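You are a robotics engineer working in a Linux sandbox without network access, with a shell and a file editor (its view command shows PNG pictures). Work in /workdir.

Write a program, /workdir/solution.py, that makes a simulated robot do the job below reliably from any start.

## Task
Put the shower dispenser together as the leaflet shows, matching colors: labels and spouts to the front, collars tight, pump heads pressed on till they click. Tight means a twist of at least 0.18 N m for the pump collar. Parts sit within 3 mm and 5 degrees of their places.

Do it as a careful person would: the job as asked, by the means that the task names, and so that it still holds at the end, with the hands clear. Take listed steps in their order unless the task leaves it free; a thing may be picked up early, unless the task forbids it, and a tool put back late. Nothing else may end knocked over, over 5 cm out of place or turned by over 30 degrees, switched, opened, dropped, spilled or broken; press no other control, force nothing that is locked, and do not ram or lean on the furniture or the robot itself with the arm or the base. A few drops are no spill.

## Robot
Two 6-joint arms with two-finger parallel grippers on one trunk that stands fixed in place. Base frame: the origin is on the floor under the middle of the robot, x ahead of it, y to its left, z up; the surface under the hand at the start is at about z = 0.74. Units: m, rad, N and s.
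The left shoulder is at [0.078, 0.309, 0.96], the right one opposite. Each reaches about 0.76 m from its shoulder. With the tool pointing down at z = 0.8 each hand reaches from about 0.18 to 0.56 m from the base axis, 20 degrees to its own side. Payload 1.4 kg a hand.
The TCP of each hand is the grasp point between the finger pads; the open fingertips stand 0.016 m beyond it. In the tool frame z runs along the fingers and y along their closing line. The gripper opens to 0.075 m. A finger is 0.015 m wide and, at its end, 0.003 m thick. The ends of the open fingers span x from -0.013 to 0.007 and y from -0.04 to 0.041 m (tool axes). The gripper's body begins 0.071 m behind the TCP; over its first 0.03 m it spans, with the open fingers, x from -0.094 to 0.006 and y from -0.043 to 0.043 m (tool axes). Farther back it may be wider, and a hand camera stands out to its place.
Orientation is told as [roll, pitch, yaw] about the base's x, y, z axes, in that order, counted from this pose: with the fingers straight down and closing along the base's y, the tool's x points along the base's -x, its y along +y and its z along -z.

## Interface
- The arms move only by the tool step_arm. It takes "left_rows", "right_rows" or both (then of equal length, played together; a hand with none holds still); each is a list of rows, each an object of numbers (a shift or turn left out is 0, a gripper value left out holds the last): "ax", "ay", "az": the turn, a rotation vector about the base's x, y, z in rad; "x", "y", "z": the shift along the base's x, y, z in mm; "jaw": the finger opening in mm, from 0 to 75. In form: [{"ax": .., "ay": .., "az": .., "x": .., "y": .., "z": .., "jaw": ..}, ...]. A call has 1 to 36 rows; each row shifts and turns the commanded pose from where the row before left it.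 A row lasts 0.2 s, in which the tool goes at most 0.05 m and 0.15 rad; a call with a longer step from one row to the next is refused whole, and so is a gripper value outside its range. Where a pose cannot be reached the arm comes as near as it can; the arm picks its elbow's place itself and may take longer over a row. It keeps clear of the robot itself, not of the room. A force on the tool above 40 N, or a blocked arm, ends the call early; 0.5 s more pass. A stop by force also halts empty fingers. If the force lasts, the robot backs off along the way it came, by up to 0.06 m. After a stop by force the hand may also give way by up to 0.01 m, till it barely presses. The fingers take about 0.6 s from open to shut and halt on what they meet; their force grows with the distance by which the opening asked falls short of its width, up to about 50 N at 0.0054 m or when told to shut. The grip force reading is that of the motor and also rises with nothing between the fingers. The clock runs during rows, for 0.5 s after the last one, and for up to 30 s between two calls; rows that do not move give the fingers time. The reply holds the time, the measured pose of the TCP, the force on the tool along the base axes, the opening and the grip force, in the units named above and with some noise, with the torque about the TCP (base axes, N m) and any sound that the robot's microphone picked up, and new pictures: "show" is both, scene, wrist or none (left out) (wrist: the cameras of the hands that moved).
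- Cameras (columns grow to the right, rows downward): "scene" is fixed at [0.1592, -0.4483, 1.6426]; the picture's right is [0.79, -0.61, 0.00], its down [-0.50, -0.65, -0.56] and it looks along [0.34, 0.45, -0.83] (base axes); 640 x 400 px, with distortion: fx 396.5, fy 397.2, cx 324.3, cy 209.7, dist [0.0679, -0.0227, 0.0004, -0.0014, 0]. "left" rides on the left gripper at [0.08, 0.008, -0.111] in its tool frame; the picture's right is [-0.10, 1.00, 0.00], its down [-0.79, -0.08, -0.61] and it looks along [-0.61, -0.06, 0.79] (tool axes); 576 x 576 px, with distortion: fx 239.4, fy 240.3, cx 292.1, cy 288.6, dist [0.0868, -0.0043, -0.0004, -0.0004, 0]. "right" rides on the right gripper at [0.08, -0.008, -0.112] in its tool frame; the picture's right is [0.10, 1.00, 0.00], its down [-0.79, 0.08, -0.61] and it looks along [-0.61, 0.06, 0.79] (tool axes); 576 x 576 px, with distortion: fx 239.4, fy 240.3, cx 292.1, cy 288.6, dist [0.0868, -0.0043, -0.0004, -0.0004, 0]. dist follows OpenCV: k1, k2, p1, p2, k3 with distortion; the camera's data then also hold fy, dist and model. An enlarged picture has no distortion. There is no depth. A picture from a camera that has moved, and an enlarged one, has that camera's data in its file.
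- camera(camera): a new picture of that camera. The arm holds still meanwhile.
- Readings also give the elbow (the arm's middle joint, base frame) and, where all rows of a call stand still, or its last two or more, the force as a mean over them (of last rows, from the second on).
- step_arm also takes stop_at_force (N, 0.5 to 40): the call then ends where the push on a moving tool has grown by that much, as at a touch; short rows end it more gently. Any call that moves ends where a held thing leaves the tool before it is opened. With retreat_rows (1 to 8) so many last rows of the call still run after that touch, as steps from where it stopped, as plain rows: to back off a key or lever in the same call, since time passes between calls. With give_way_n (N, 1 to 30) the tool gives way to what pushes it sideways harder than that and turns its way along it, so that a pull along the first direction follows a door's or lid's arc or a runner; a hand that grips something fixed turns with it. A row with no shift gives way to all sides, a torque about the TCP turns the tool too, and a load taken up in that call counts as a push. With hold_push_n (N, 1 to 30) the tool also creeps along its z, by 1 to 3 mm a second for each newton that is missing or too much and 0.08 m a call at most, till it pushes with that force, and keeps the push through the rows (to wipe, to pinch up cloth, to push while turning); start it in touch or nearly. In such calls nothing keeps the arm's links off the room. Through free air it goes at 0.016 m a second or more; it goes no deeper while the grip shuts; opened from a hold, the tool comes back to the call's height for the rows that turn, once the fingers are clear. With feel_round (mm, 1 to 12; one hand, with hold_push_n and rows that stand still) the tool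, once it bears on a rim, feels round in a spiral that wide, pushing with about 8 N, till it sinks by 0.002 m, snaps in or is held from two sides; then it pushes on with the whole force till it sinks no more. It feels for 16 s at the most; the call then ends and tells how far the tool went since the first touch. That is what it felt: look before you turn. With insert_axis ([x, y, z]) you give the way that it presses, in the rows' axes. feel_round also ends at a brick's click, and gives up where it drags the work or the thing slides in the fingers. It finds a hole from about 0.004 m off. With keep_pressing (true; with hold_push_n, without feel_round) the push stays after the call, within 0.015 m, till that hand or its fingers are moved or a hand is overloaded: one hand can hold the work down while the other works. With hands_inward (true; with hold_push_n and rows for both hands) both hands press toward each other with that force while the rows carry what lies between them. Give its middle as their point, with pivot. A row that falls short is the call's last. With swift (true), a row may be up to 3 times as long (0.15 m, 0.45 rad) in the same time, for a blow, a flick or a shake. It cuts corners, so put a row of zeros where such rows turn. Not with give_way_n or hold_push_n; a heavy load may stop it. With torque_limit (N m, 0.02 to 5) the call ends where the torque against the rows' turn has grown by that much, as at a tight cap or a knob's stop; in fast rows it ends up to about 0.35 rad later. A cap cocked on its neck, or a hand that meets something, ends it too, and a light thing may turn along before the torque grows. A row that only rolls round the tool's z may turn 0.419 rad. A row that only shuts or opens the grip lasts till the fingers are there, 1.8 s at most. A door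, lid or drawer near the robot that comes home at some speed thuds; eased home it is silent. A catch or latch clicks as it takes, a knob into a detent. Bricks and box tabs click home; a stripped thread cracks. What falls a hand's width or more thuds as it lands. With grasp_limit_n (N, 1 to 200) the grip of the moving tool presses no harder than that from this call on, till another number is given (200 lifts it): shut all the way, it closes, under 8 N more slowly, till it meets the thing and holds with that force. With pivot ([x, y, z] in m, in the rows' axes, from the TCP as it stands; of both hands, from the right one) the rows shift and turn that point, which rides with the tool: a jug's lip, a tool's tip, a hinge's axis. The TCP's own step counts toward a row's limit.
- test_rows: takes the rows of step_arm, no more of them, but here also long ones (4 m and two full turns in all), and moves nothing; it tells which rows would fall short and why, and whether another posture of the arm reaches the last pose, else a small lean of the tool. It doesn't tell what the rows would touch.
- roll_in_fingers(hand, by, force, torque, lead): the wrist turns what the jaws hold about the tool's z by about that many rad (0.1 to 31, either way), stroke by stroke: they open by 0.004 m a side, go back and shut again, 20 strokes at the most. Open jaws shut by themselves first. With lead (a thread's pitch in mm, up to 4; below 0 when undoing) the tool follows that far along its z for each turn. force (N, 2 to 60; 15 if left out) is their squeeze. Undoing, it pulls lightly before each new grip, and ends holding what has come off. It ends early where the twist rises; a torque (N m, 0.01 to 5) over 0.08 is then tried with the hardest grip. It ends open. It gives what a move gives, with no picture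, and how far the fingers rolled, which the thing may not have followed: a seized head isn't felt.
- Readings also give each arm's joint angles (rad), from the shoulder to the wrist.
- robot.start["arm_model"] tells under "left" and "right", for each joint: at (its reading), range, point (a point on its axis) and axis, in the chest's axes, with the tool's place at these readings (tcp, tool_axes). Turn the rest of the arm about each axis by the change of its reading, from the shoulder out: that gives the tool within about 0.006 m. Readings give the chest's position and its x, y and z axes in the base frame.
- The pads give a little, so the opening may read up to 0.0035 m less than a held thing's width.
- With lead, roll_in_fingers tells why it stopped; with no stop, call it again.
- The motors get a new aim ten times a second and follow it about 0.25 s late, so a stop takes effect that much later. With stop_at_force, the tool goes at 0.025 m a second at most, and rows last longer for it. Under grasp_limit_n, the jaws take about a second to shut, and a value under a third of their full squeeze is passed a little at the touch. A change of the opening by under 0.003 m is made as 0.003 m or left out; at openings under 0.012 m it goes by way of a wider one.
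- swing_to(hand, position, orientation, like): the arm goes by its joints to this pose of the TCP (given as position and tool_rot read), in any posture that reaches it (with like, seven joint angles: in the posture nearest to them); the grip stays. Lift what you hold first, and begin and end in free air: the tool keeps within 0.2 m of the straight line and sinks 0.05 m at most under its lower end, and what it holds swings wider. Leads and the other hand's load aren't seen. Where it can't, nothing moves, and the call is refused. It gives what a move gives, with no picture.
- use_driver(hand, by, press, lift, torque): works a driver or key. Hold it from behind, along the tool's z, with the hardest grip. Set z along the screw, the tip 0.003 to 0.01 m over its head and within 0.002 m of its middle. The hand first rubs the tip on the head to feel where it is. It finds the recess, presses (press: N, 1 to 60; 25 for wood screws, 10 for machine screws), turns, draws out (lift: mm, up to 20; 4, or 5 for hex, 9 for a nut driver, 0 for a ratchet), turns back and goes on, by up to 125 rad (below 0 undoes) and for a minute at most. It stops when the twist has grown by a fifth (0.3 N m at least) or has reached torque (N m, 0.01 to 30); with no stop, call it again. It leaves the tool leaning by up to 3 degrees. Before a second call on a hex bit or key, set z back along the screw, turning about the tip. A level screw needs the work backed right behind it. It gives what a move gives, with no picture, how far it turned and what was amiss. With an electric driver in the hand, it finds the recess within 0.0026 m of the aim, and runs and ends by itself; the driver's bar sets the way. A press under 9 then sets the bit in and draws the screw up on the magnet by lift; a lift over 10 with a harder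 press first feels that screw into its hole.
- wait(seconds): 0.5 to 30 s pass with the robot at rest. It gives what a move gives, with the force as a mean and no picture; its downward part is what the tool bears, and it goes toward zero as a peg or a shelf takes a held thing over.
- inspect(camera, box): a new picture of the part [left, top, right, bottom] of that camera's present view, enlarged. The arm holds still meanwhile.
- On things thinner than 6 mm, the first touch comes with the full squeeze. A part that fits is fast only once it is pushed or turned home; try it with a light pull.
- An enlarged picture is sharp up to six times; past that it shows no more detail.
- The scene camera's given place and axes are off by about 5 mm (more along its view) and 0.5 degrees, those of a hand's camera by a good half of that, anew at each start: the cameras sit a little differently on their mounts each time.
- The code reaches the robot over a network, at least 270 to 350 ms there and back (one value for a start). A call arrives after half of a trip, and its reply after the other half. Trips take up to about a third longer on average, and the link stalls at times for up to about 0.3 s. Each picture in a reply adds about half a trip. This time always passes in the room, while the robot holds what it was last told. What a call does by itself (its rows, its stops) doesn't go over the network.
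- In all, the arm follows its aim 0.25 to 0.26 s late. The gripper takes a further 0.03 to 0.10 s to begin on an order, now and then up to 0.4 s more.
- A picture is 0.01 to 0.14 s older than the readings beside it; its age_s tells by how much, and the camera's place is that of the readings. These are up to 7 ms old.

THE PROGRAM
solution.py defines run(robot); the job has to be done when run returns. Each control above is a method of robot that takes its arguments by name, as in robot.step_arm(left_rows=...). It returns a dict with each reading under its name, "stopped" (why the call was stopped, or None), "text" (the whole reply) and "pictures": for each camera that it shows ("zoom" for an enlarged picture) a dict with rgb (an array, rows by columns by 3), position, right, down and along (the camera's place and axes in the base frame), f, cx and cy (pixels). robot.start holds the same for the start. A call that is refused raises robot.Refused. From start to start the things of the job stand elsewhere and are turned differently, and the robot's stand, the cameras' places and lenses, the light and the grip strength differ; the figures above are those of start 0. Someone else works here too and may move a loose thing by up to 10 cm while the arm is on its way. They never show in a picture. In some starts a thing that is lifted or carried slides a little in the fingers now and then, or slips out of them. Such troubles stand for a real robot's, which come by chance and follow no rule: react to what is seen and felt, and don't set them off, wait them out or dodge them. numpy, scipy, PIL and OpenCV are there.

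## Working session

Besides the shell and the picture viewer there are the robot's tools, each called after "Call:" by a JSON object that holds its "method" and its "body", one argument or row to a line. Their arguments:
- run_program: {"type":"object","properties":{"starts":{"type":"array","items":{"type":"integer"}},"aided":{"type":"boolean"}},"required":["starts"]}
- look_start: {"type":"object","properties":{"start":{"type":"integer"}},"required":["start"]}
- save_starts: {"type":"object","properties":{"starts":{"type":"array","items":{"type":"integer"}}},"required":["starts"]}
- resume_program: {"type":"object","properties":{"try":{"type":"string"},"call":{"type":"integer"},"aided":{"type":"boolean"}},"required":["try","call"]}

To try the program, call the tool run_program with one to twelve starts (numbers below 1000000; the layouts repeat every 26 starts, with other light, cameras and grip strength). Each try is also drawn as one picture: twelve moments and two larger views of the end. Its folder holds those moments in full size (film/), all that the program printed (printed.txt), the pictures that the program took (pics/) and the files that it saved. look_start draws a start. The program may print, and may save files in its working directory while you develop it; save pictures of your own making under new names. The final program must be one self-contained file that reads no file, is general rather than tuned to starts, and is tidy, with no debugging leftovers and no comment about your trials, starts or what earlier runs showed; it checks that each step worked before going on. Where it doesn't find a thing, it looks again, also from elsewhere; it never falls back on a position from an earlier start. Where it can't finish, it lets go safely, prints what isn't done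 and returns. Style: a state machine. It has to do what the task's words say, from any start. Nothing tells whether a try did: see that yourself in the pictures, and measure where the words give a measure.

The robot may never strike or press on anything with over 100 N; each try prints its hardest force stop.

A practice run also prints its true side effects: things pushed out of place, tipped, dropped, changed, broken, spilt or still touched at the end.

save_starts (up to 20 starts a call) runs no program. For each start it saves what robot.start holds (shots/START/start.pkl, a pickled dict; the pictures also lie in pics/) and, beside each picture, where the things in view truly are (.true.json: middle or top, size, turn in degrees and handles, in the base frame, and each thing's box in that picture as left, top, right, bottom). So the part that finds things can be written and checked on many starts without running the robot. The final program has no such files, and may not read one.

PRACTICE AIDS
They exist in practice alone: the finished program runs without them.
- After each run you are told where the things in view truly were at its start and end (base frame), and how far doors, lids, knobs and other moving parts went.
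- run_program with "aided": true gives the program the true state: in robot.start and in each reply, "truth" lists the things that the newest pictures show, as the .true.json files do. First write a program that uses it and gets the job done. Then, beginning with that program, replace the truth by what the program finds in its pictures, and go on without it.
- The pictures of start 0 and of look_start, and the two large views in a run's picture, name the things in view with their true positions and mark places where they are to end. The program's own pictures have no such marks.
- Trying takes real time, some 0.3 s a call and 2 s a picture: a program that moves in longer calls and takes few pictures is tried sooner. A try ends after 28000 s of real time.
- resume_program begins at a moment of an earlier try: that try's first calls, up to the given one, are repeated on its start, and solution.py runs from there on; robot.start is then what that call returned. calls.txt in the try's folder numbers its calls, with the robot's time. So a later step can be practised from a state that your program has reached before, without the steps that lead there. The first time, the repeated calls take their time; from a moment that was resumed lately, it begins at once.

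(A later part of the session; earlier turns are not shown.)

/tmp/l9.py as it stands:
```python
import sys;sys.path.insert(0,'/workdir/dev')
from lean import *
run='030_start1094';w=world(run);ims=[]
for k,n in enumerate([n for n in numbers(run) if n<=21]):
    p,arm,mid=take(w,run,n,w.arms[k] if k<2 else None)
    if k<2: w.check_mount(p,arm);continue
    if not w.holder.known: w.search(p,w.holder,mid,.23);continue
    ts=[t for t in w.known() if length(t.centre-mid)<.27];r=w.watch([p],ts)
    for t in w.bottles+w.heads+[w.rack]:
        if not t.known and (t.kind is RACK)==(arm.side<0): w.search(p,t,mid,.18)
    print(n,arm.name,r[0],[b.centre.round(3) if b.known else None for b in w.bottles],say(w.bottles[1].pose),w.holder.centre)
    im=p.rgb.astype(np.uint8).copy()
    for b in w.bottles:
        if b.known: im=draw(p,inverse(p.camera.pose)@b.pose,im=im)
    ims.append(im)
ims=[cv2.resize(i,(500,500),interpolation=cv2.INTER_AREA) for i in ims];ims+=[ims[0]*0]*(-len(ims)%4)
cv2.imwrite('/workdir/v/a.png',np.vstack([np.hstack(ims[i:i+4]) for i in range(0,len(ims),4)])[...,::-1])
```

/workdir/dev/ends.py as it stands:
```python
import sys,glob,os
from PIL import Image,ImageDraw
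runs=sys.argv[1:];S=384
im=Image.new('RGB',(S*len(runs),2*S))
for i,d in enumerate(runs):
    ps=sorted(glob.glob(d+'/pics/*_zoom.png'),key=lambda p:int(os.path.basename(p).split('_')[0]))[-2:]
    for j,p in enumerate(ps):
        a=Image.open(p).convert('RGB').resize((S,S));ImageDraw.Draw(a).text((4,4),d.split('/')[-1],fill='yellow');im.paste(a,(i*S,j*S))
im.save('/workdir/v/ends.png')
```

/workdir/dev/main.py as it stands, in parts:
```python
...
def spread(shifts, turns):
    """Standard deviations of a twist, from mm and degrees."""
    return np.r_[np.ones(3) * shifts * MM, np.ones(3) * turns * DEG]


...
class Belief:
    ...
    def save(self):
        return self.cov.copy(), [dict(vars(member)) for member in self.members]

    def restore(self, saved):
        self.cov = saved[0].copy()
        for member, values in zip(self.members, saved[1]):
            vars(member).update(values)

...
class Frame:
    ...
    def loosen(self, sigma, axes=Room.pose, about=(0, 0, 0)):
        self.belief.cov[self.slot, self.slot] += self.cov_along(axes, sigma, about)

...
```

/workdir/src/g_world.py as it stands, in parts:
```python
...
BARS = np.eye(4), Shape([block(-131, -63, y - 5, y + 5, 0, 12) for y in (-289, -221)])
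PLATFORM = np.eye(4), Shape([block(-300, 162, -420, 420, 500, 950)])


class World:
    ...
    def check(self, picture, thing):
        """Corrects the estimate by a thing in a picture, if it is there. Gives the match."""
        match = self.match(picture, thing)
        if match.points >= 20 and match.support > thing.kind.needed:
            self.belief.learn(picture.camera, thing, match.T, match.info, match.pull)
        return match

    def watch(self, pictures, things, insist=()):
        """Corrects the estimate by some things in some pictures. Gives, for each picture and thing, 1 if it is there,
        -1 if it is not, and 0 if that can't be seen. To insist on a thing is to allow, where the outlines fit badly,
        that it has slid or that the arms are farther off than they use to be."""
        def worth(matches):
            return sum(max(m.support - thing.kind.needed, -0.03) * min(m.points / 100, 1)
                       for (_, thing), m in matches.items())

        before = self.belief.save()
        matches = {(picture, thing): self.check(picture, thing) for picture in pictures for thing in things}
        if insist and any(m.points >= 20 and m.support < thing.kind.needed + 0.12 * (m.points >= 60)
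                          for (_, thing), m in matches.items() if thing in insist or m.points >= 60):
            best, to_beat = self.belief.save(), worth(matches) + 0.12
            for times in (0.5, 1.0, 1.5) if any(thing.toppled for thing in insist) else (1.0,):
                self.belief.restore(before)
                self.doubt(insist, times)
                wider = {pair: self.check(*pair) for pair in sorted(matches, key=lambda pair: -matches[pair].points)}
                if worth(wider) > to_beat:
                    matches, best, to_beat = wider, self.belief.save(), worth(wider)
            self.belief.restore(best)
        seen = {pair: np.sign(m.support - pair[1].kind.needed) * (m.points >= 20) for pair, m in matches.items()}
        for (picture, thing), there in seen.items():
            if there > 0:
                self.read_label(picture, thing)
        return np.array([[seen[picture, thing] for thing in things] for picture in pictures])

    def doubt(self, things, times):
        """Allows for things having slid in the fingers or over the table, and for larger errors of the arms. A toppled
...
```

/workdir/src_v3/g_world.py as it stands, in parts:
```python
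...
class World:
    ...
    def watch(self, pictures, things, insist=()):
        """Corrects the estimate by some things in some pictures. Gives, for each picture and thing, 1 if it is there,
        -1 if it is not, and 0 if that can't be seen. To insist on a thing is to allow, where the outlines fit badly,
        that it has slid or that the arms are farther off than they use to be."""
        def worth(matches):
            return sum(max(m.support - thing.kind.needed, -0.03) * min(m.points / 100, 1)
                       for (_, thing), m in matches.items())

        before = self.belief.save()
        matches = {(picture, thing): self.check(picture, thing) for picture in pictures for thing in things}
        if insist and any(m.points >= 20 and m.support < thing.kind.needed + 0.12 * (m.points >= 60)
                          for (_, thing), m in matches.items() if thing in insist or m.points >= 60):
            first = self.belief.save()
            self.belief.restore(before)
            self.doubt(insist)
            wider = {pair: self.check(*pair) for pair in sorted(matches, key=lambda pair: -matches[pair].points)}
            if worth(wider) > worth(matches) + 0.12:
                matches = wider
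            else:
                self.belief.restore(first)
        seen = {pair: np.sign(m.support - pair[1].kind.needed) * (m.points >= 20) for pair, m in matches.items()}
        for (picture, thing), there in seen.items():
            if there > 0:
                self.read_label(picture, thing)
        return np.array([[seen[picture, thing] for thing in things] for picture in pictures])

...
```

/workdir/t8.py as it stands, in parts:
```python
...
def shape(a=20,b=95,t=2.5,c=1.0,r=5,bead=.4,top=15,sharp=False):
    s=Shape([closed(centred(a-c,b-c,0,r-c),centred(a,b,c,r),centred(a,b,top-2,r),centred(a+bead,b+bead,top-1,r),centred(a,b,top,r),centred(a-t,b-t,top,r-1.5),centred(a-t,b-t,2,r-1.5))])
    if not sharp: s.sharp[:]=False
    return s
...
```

View /workdir/v/a.png

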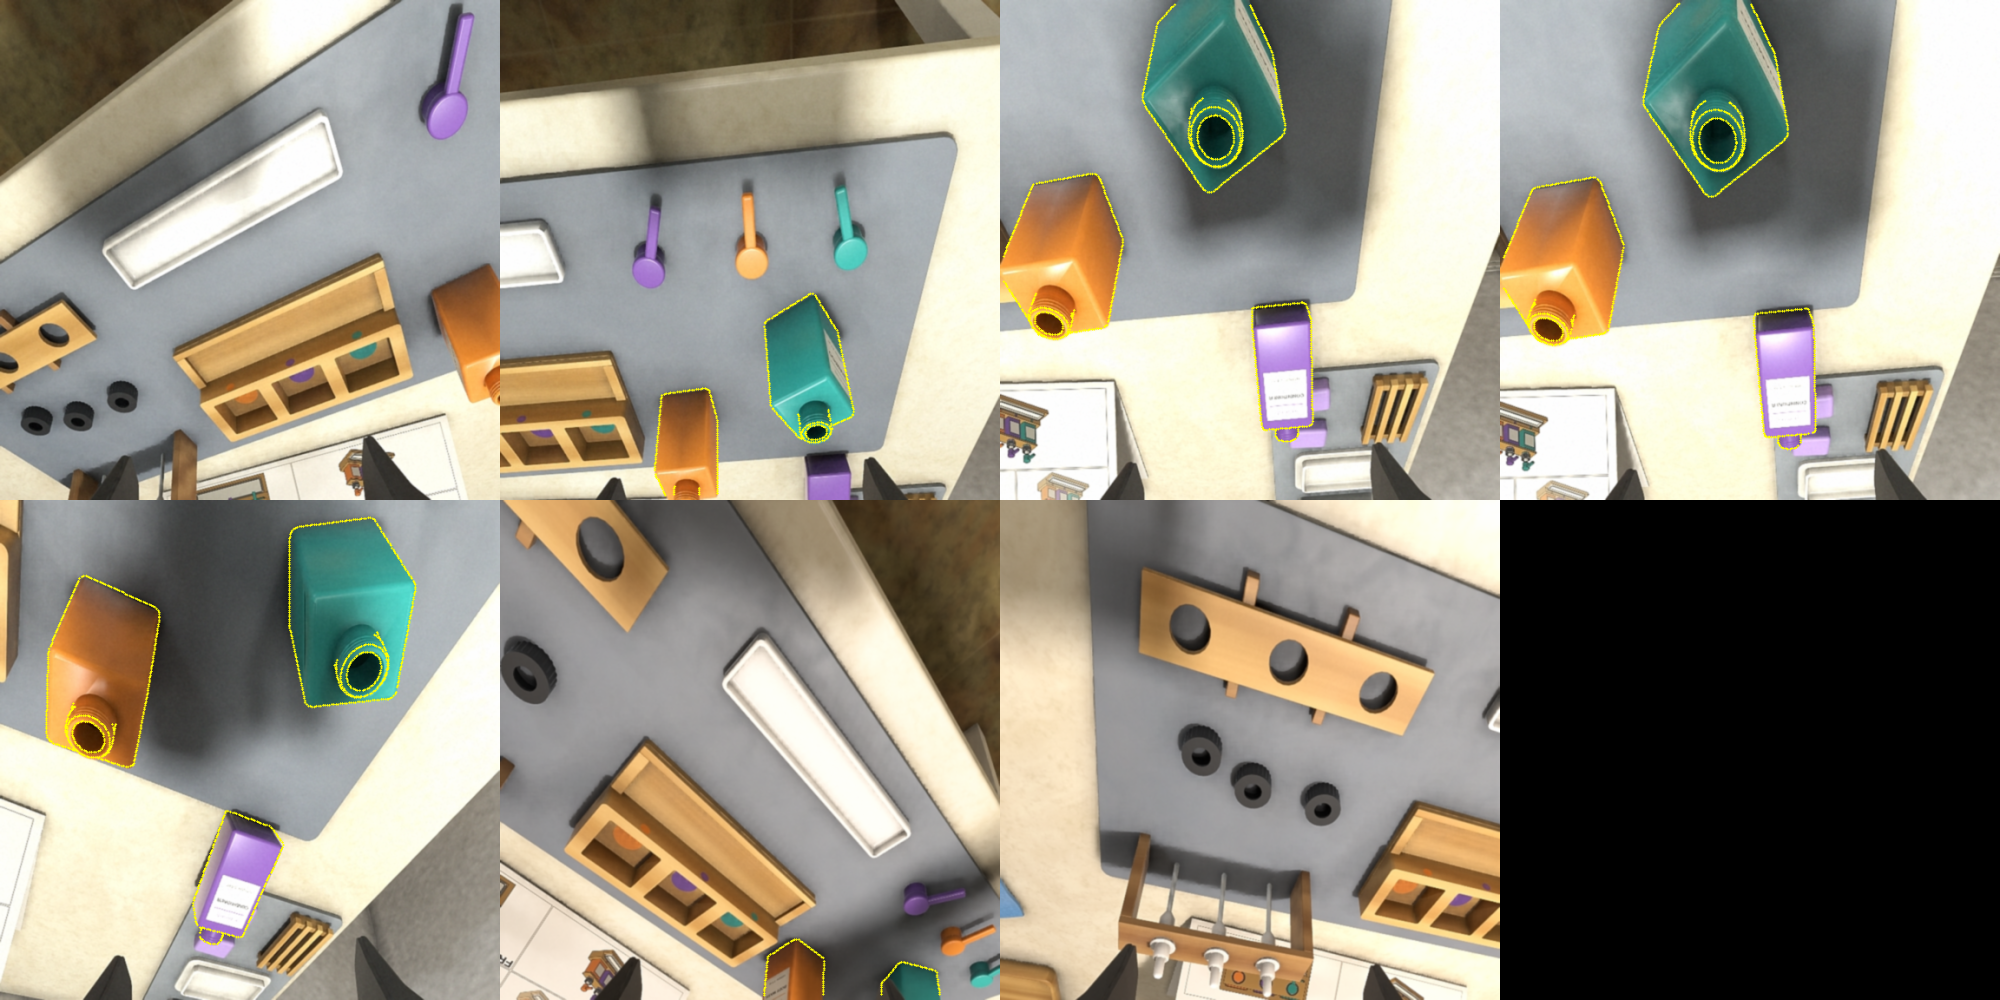

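```bash
cd /workdir; cp src_v2/g_world.py src/g_world.py; python3 - <<'E'
def sub(p,old,new):
    s=open(p).read();assert s.count(old)==1,(p,old);open(p,'w').write(s.replace(old,new))
sub('src/g_world.py','''            first = self.belief.save()
            self.belief.restore(before)
            self.doubt(insist)
            wider = {pair: self.check(*pair) for pair in sorted(matches, key=lambda pair: -matches[pair].points)}
            if worth(wider) > worth(matches) + 0.12:
                matches = wider
            else:
                self.belief.restore(first)
''','''            toppled = insist[-1].toppled
            best, to_beat = self.belief.save(), worth(matches) + (0.05 if toppled else 0.12)
            for error in (0, *TOPPLED_ERRORS) if toppled else (0,):
                self.belief.restore(before)
                if error:
                    insist[-1].loosen(spread(error, 1 + error / 3), about=insist[-1].shape.centre)
                else:
                    self.doubt(insist)
                wider = {pair: self.check(*pair) for pair in sorted(matches, key=lambda pair: -matches[pair].points)}
                if worth(wider) > to_beat:
                    matches, best, to_beat = wider, self.belief.save(), worth(wider)
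            self.belief.restore(best)
''')
sub('src/g_world.py','''        that it has slid or that the arms are farther off than they use to be."""
''','''        that it has slid or that the arms are farther off than they use to be. A toppled bottle may be off in any
        way, and its shaded edges mislead, so several sizes of error are tried for it."""
''')
sub('src/g_world.py','''500, 950)])
''','''500, 950)])
TOPPLED_ERRORS = (2, 3, 4.5, 6, 8, 11)      # mm
''')
E
./build.sh; grep -n "insist=" src/*.py | cut -c1-170
(MAIN=main_v3 OMP_NUM_THREADS=1 python3 /tmp/l9.py > /tmp/A.txt &  OMP_NUM_THREADS=1 python3 /tmp/l5.py N | grep -v "found\|far" > /tmp/B.txt; wait); cat /tmp/A.txt /tmp/B.txt
```

```text
src/g_world.py:97:    def watch(self, pictures, things, insist=()):
src/j_job.py:111:    def look(self, arms, points, border, *things, insist=()):
src/j_job.py:117:        return self.look([arm], thing.points, border, *thing.bearers[::-1], thing, insist=[thing])[0, -1] > 0
src/j_job.py:199:        seen = self.look([arm, self.world.other(arm)], points, 0.02, *bearers, thing, insist=[bearers[0], thing]) > 0
src/j_job.py:323:        seen = self.look([arm], thing.points, 0.02, *things, insist=things)[0]
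src/j_job.py:342:        seen = self.look([arm], thing.points, 0.01, *thing.bearers[::-1], thing, insist=[thing])
src/j_job.py:506:        seen = self.look([arm, self.world.other(arm)], thing.points, 0.02, *self.bearers(), thing, insist=[thing])
src/j_job.py:552:                  *self.bearers(), collar, insist=[world.holder])
src/j_job.py:638:                self.look([arm], points, 0.01, *things, insist=things[:1])
7 left [1.] [None, None, None] [0.    0.    0.065] tilt 0 head 0 roll 0 [0.476 0.128 0.766]
9 left [1.] [array([0.409, 0.416, 0.812]), None, array([0.496, 0.296, 0.813])] [0.    0.    0.065] tilt 0 head 0 roll 0 [0.474 0.128 0.766]
12 left [ 1.  1. -0. -0. -0.] [array([0.407, 0.417, 0.812]), None, array([0.495, 0.299, 0.813])] [0.    0.    0.065] tilt 0 head 0 roll 0 [0.475 0.13  0.766]
13 left [ 1.  1. -0. -0. -0.] [array([0.408, 0.418, 0.812]), None, array([0.496, 0.299, 0.813])] [0.    0.    0.065] tilt 0 head 0 roll 0 [0.477 0.13  0.766]
16 left [ 1.  1. -0. -0. -0.] [array([0.408, 0.417, 0.813]), None, array([0.496, 0.298, 0.813])] [0.    0.    0.065] tilt 0 head 0 roll 0 [0.476 0.13  0.766]
19 right [1. 1. 1.] [array([0.413, 0.417, 0.813]), None, array([0.501, 0.299, 0.814])] [0.    0.    0.065] tilt 0 head 0 roll 0 [0.482 0.131 0.766]
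21 right [] [array([0.413, 0.417, 0.813]), None, array([0.501, 0.298, 0.814])] [0.    0.    0.065] tilt 0 head 0 roll 0 [0.482 0.13  0.766]
030_start1115 True [0.676 0.272 0.797] tilt 64 head -25 roll 15 truth [0.675 0.273 0.794]
137    near 1.0 [0.678 0.274 0.796] tilt 64 head -25 roll 14 low 0.740
143    near -1.0 [0.685 0.272 0.794] tilt 62 head -25 roll 10 low 0.738
028_start1068 True [0.654 0.452 0.785] tilt 70 head 1 roll -0 truth [0.651 0.45  0.785]
139    near 1.0 [0.654 0.453 0.785] tilt 70 head 1 roll -0 low 0.738
146    near 1.0 [0.663 0.453 0.789] tilt 70 head 1 roll 0 low 0.743
151    near 1.0 [0.655 0.451 0.788] tilt 69 head 1 roll 0 low 0.741
160    near -1.0 [0.665 0.449 0.784] tilt 66 head 2 roll 1 low 0.733
164    near 1.0 [0.655 0.451 0.787] tilt 69 head 1 roll 0 low 0.740
179    near 1.0 [0.655 0.458 0.788] tilt 69 head 1 roll 1 low 0.740
195    near 1.0 [0.653 0.459 0.792] tilt 71 head -0 roll 2 low 0.745
028_start1089 True [0.67  0.267 0.795] tilt 65 head -25 roll 15 truth [0.669 0.269 0.794]
141    near 1.0 [0.676 0.263 0.795] tilt 65 head -25 roll 15 low 0.739
143    near 1.0 [0.672 0.268 0.796] tilt 65 head -24 roll 15 low 0.740
147    near 1.0 [0.677 0.267 0.796] tilt 66 head -24 roll 15 low 0.740
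149    near 1.0 [0.672 0.269 0.796] tilt 66 head -24 roll 15 low 0.740
155    near 1.0 [0.674 0.268 0.796] tilt 65 head -24 roll 15 low 0.740
```

```bash
cd /workdir; diff dev/main_v3.py dev/main.py; awk 'length>120' dev/main.py | wc -l; timeout 200 python3 dev/mock.py 1 2 | tail -3 | cut -c1-250; cp solution.py dev/solution_v3.py; cp dev/main.py solution.py; rm -rf src_v4; cp -r src src_v4
```

```text
923c923,924
<               [standing(range(0, 90, 10), sigma=(4, 3)), lying(26), lying(14, 72)]
---
>               [standing(range(0, 90, 10), sigma=(4, 3)), lying(26), lying(24, 70, 0, (3, 5))]
>               + [lying(28, 65, roll, (3, 5), 0.01) for roll in (-15, 15)]
969a971,975
>     def toppled(self):
>         """Whether this is a bottle that lies on the table or leans on something."""
>         return self.kind is BOTTLE and self.parent is Room and self.tilt > 30 * DEG
> 
>     @property
998a1005
> TOPPLED_ERRORS = (2, 3, 4.5, 6, 8, 11)      # mm
1089c1096,1097
<         that it has slid or that the arms are farther off than they use to be."""
---
>         that it has slid or that the arms are farther off than they use to be. A toppled bottle may be off in any
>         way, and its shaded edges mislead, so several sizes of error are tried for it."""
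1098,1105c1106,1117
<             first = self.belief.save()
<             self.belief.restore(before)
<             self.doubt(insist)
<             wider = {pair: self.check(*pair) for pair in sorted(matches, key=lambda pair: -matches[pair].points)}
<             if worth(wider) > worth(matches) + 0.12:
<                 matches = wider
<             else:
<                 self.belief.restore(first)
---
>             toppled = insist[-1].toppled
>             best, to_beat = self.belief.save(), worth(matches) + (0.05 if toppled else 0.12)
>             for error in (0, *TOPPLED_ERRORS) if toppled else (0,):
>                 self.belief.restore(before)
>                 if error:
>                     insist[-1].loosen(spread(error, 1 + error / 3), about=insist[-1].shape.centre)
>                 else:
>                     self.doubt(insist)
>                 wider = {pair: self.check(*pair) for pair in sorted(matches, key=lambda pair: -matches[pair].points)}
>                 if worth(wider) > to_beat:
>                     matches, best, to_beat = wider, self.belief.save(), worth(wider)
>             self.belief.restore(best)
1120,1121d1131
<             elif thing.kind is BOTTLE and thing.tilt > 30 * DEG:        # it may be propped up on something
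<                 thing.loosen(spread(6, 3.5), about=thing.shape.centre)
0
The dispenser is together.
1 [ 0.5  -0.02] placed 14  t=1024 cpu=57 pics=219 trR17 hoR30* boL37* boL44 boL45* boR23 boL68 yoR41 puR48 puR41 puR41 coR41 coR35 coR28 orL47 heR42 heL0* heL30 {('right', 'collar 2'): (-1, 445), ('right', 'pump 3'): (-1, 445), ('right', 'pump 2'): (
```

Call:
{"method": "run_program", "body": {
  "starts": [1141,1129]
}}

```text
start 1141: the program ran to its end; ended at 1348 s after 767 calls; force stops 0; side effects: none; picture: runs/033_start1141/film.png
truly, at the start (base frame, m): square shampoo bottle middle [0.472, 0.183, 0.812], turned -7.0 degrees; dip tube pump middle [0.558, -0.18, 0.831], turned -90.0 degrees; square conditioner bottle middle [0.661, 0.27, 0.794], turned -173.0 degrees; dip tube pump middle [0.558, -0.23, 0.831], turned -90.0 degrees; square body wash bottle middle [0.592, 0.192, 0.812], turned -95.0 degrees; dip tube pump middle [0.558, -0.28, 0.831], turned -90.0 degrees; bamboo neck yoke middle [0.353, -0.225, 0.763], turned -90.0 degrees; long drip trough middle [0.333, 0.03, 0.755], turned -90.0 degrees; pump collar middle [0.462, -0.143, 0.757], turned -69.0 degrees; teal pump head middle [0.344, 0.355, 0.759], turned 126.0 degrees; pump collar middle [0.453, -0.225, 0.757], turned -90.0 degrees; purple pump head middle [0.332, 0.201, 0.759], turned -110.0 degrees; pump collar middle [0.453, -0.29, 0.757], turned -90.0 degrees; orange pump head middle [0.331, 0.275, 0.759], turned -90.0 degrees; dispenser board middle [0.448, 0.03, 0.803], turned -90.0 degrees; bamboo dispenser holder middle [0.492, 0.03, 0.766], turned -90.0 degrees
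truly, at the end (base frame, m): square shampoo bottle middle [0.52, 0.098, 0.82], turned -90.0 degrees; dip tube pump middle [0.52, 0.098, 0.849], turned -69.0 degrees; square conditioner bottle middle [0.519, 0.03, 0.82], turned -90.0 degrees; dip tube pump middle [0.519, 0.031, 0.849], turned -75.0 degrees; square body wash bottle middle [0.519, -0.037, 0.82], turned -90.0 degrees; dip tube pump middle [0.518, -0.037, 0.849], turned -73.0 degrees; bamboo neck yoke middle [0.519, 0.03, 0.864], turned -90.0 degrees; long drip trough middle [0.46, 0.031, 0.763], turned -90.0 degrees; pump collar middle [0.52, 0.098, 0.881], turned -66.0 degrees; teal pump head middle [0.503, 0.098, 0.92], turned -91.0 degrees; pump collar middle [0.519, 0.03, 0.881], turned -82.0 degrees; purple pump head middle [0.502, 0.031, 0.92], turned -92.0 degrees; pump collar middle [0.519, -0.037, 0.881], turned -85.0 degrees; orange pump head middle [0.501, -0.037, 0.92], turned -92.0 degrees
Trouble in the state grasp: the purple bottle is not between the fingers
Trouble in the state align: the label of the purple bottle is on another side
The dispenser is together.

start 1129: the program ran to its end; ended at 1258 s after 698 calls; force stops 0; side effects: none; picture: runs/033_start1129/film.png
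truly, at the start (base frame, m): square shampoo bottle middle [0.615, 0.469, 0.785], turned -174.0 degrees; dip tube pump middle [0.508, -0.08, 0.831], turned -90.0 degrees; square conditioner bottle middle [0.391, 0.335, 0.812], turned 109.0 degrees; dip tube pump middle [0.508, -0.13, 0.831], turned -90.0 degrees; square body wash bottle middle [0.527, 0.324, 0.812], turned 175.0 degrees; dip tube pump middle [0.508, -0.18, 0.831], turned -90.0 degrees; bamboo neck yoke middle [0.303, -0.125, 0.763], turned -90.0 degrees; long drip trough middle [0.324, 0.154, 0.755], turned 99.0 degrees; pump collar middle [0.403, -0.06, 0.757], turned -90.0 degrees; teal pump head middle [0.282, 0.446, 0.759], turned -75.0 degrees; pump collar middle [0.403, -0.125, 0.757], turned -90.0 degrees; purple pump head middle [0.3, 0.319, 0.759], turned 125.0 degrees; pump collar middle [0.4, -0.201, 0.757], turned 53.0 degrees; orange pump head middle [0.281, 0.375, 0.759], turned -90.0 degrees; dispenser board middle [0.398, 0.13, 0.803], turned -90.0 degrees; bamboo dispenser holder middle [0.442, 0.13, 0.766], turned -90.0 degrees
truly, at the end (base frame, m): square shampoo bottle middle [0.468, 0.2, 0.82], turned -92.0 degrees; dip tube pump middle [0.467, 0.2, 0.849], turned -69.0 degrees; square conditioner bottle middle [0.467, 0.131, 0.82], turned -92.0 degrees; dip tube pump middle [0.466, 0.132, 0.849], turned -73.0 degrees; square body wash bottle middle [0.466, 0.064, 0.82], turned -91.0 degrees; dip tube pump middle [0.466, 0.063, 0.849], turned -70.0 degrees; bamboo neck yoke middle [0.466, 0.132, 0.864], turned -92.0 degrees; long drip trough middle [0.409, 0.131, 0.763], turned 89.0 degrees; pump collar middle [0.468, 0.2, 0.881], turned -42.0 degrees; teal pump head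 middle [0.451, 0.201, 0.92], turned -93.0 degrees; pump collar middle [0.467, 0.131, 0.881], turned -64.0 degrees; purple pump head middle [0.45, 0.132, 0.92], turned -92.0 degrees; pump collar middle [0.466, 0.064, 0.881], turned 54.0 degrees; orange pump head middle [0.449, 0.064, 0.92], turned -91.0 degrees; bamboo dispenser holder middle [0.441, 0.132, 0.766], turned -91.0 degrees; dispenser board middle [0.396, 0.131, 0.803], turned -90.0 degrees
Trouble in the state align: the label of the orange bottle is on another side
Trouble in the state align: the label of the teal bottle is on another side
The dispenser is together.
```

```bash
cd /workdir; python3 dev/ends.py runs/033_*; cmp solution.py dev/main.py && echo "solution.py is the tried file"; grep -n "^import\|^from" solution.py; grep -nE "open\(|pickle|truth|\.json|start[0-9]|TODO|debug|imwrite" solution.py; grep -n "print(" solution.py; head -24 solution.py; ls runs/033_start1141; grep -n "def screw" -A32 solution.py
```

```text
solution.py is the tried file
9:from dataclasses import dataclass, field
10:from functools import lru_cache
11:from itertools import permutations
13:import cv2
14:import numpy as np
15:from scipy.spatial.transform import Rotation
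2335:        print('The dispenser is together.' if self.stages and not left else f"Not done: {', '.join(left) or 'all'}.")
2345:            print(f'Trouble in the state {state.__name__}: {trouble}')
"""Puts the shower dispenser together.

The readings of the arms are some degrees off and their joints stick, so the program keeps one joint estimate of
the arms' errors and of all parts. Every picture corrects it by matching the parts' outlines. A state machine takes
the parts through the leaflet's steps and checks each of them before it goes on.

Units are m, rad and N; shapes are given in mm. A pose is a 4 x 4 matrix, a twist is (shift, turn).
"""
from dataclasses import dataclass, field
from functools import lru_cache
from itertools import permutations

import cv2
import numpy as np
from scipy.spatial.transform import Rotation

MM = 1e-3
DEG = np.pi / 180
X, Y, Z = 0, 1, 2
TABLE, MAT = 0.740, 0.748


# ------------------------------------------------------------------------------------------------- rigid motions

calls.txt
film
film.png
pics
printed.txt
solution.py
2252:    def screw(self):
2253-        """One stroke with a light grip, which slips once the collar is down."""
2254-        arm, step = self.move.arm, self.step
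2255-        thread = 2 * np.pi * THREAD_LENGTH / THREAD_PITCH + 25 * DEG
2256-        if step.turned > thread * (1.6 + 0.4 * step.failures):
2257-            raise Trouble(f'the {step.thing.name} does not get tight')
2258-        self.pinch(LIGHT_GRIP)
2259-        left = int(np.ceil((thread - step.turned) / STROKE_STEP))
2260-        q = arm.joints(self.stroke()[:left + 1 if left > 0 else None])
2261-        self.driver.bear(arm, np.vstack([arm.q, q[1:]]), 4.0, self.pads())
2262-        self.unpinch((len(q) - 1) * STROKE_STEP)
2263-        self.driver.follow(arm, np.vstack([arm.q, q[-2::-1]]))
2264-        return self.screw if step.turned < thread else self.cinch
2265-
2266-    def cinch(self):
2267-        """Turns the collar on with the full grip in small steps, till the twist shows that it is tight."""
2268-        driver, arm = self.driver, self.move.arm
2269-        self.pinch(FULL_GRIP)
2270-        q = resample(arm.joints(self.stroke()[:5]), np.full(4, 2))
2271-        for k in range(1, len(q)):
2272-            driver.bear(arm, q[k - 1:k + 1], 6.0, self.pads())
2273-            tight = k > 1 and driver.reply[arm.name + '_torque'][Z] > TIGHT
2274-            if tight:
2275-                break
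2276-        self.unpinch(k * STROKE_STEP / 2)
2277-        if not tight:
2278-            driver.follow(arm, np.vstack([arm.q, q[k - 1::-1]]))
2279-            return self.screw
2280-        driver.glide(arm, shift(z=0.04) @ arm.pose, pace=0.015)
2281-        return self.verify
2282-
2283-    # States: trouble, and the end
2284-
```

View /workdir/v/ends.png

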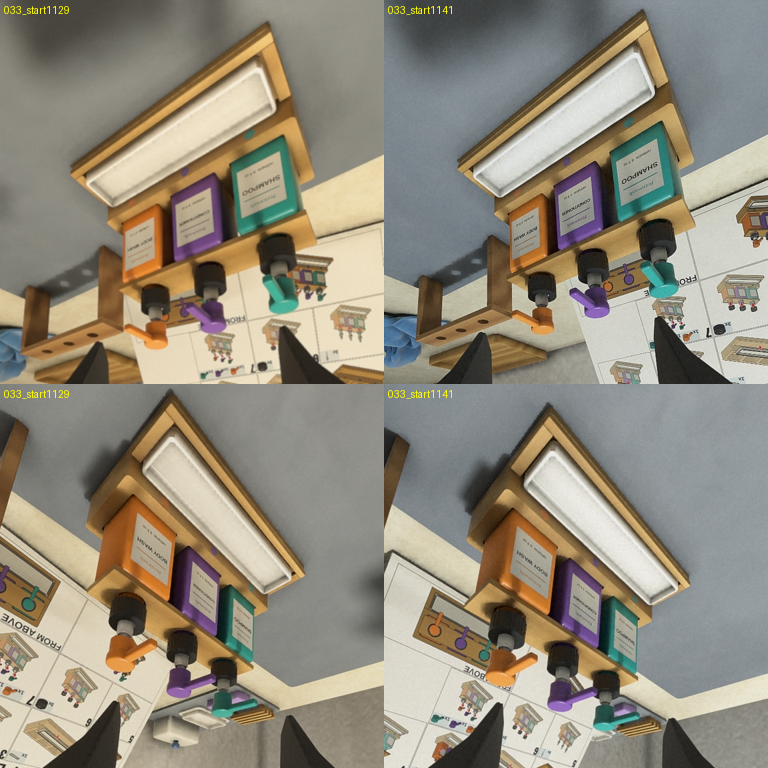

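View /workdir/runs/033_start1141/film.png

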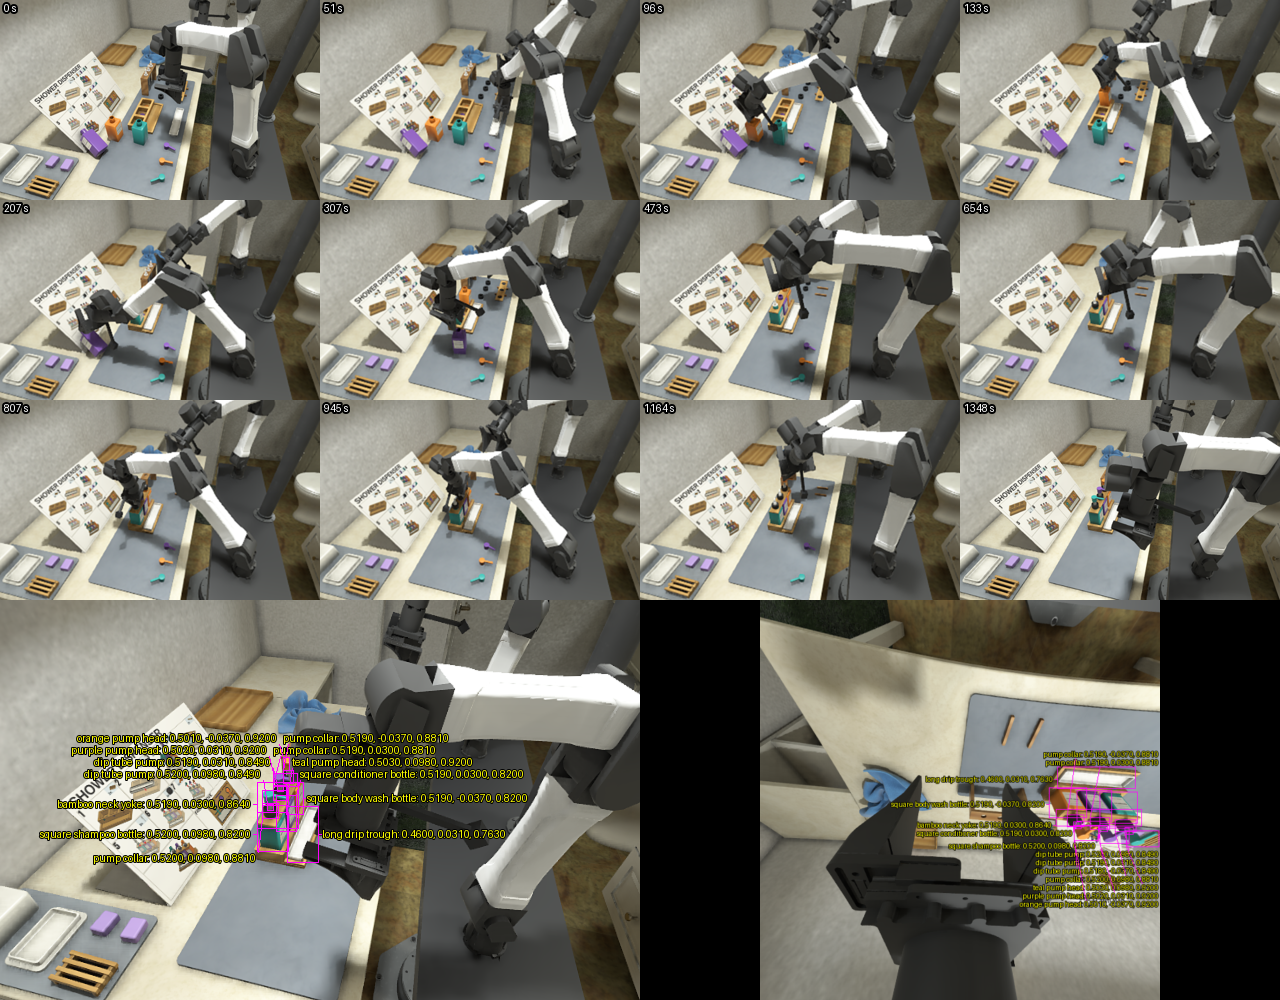

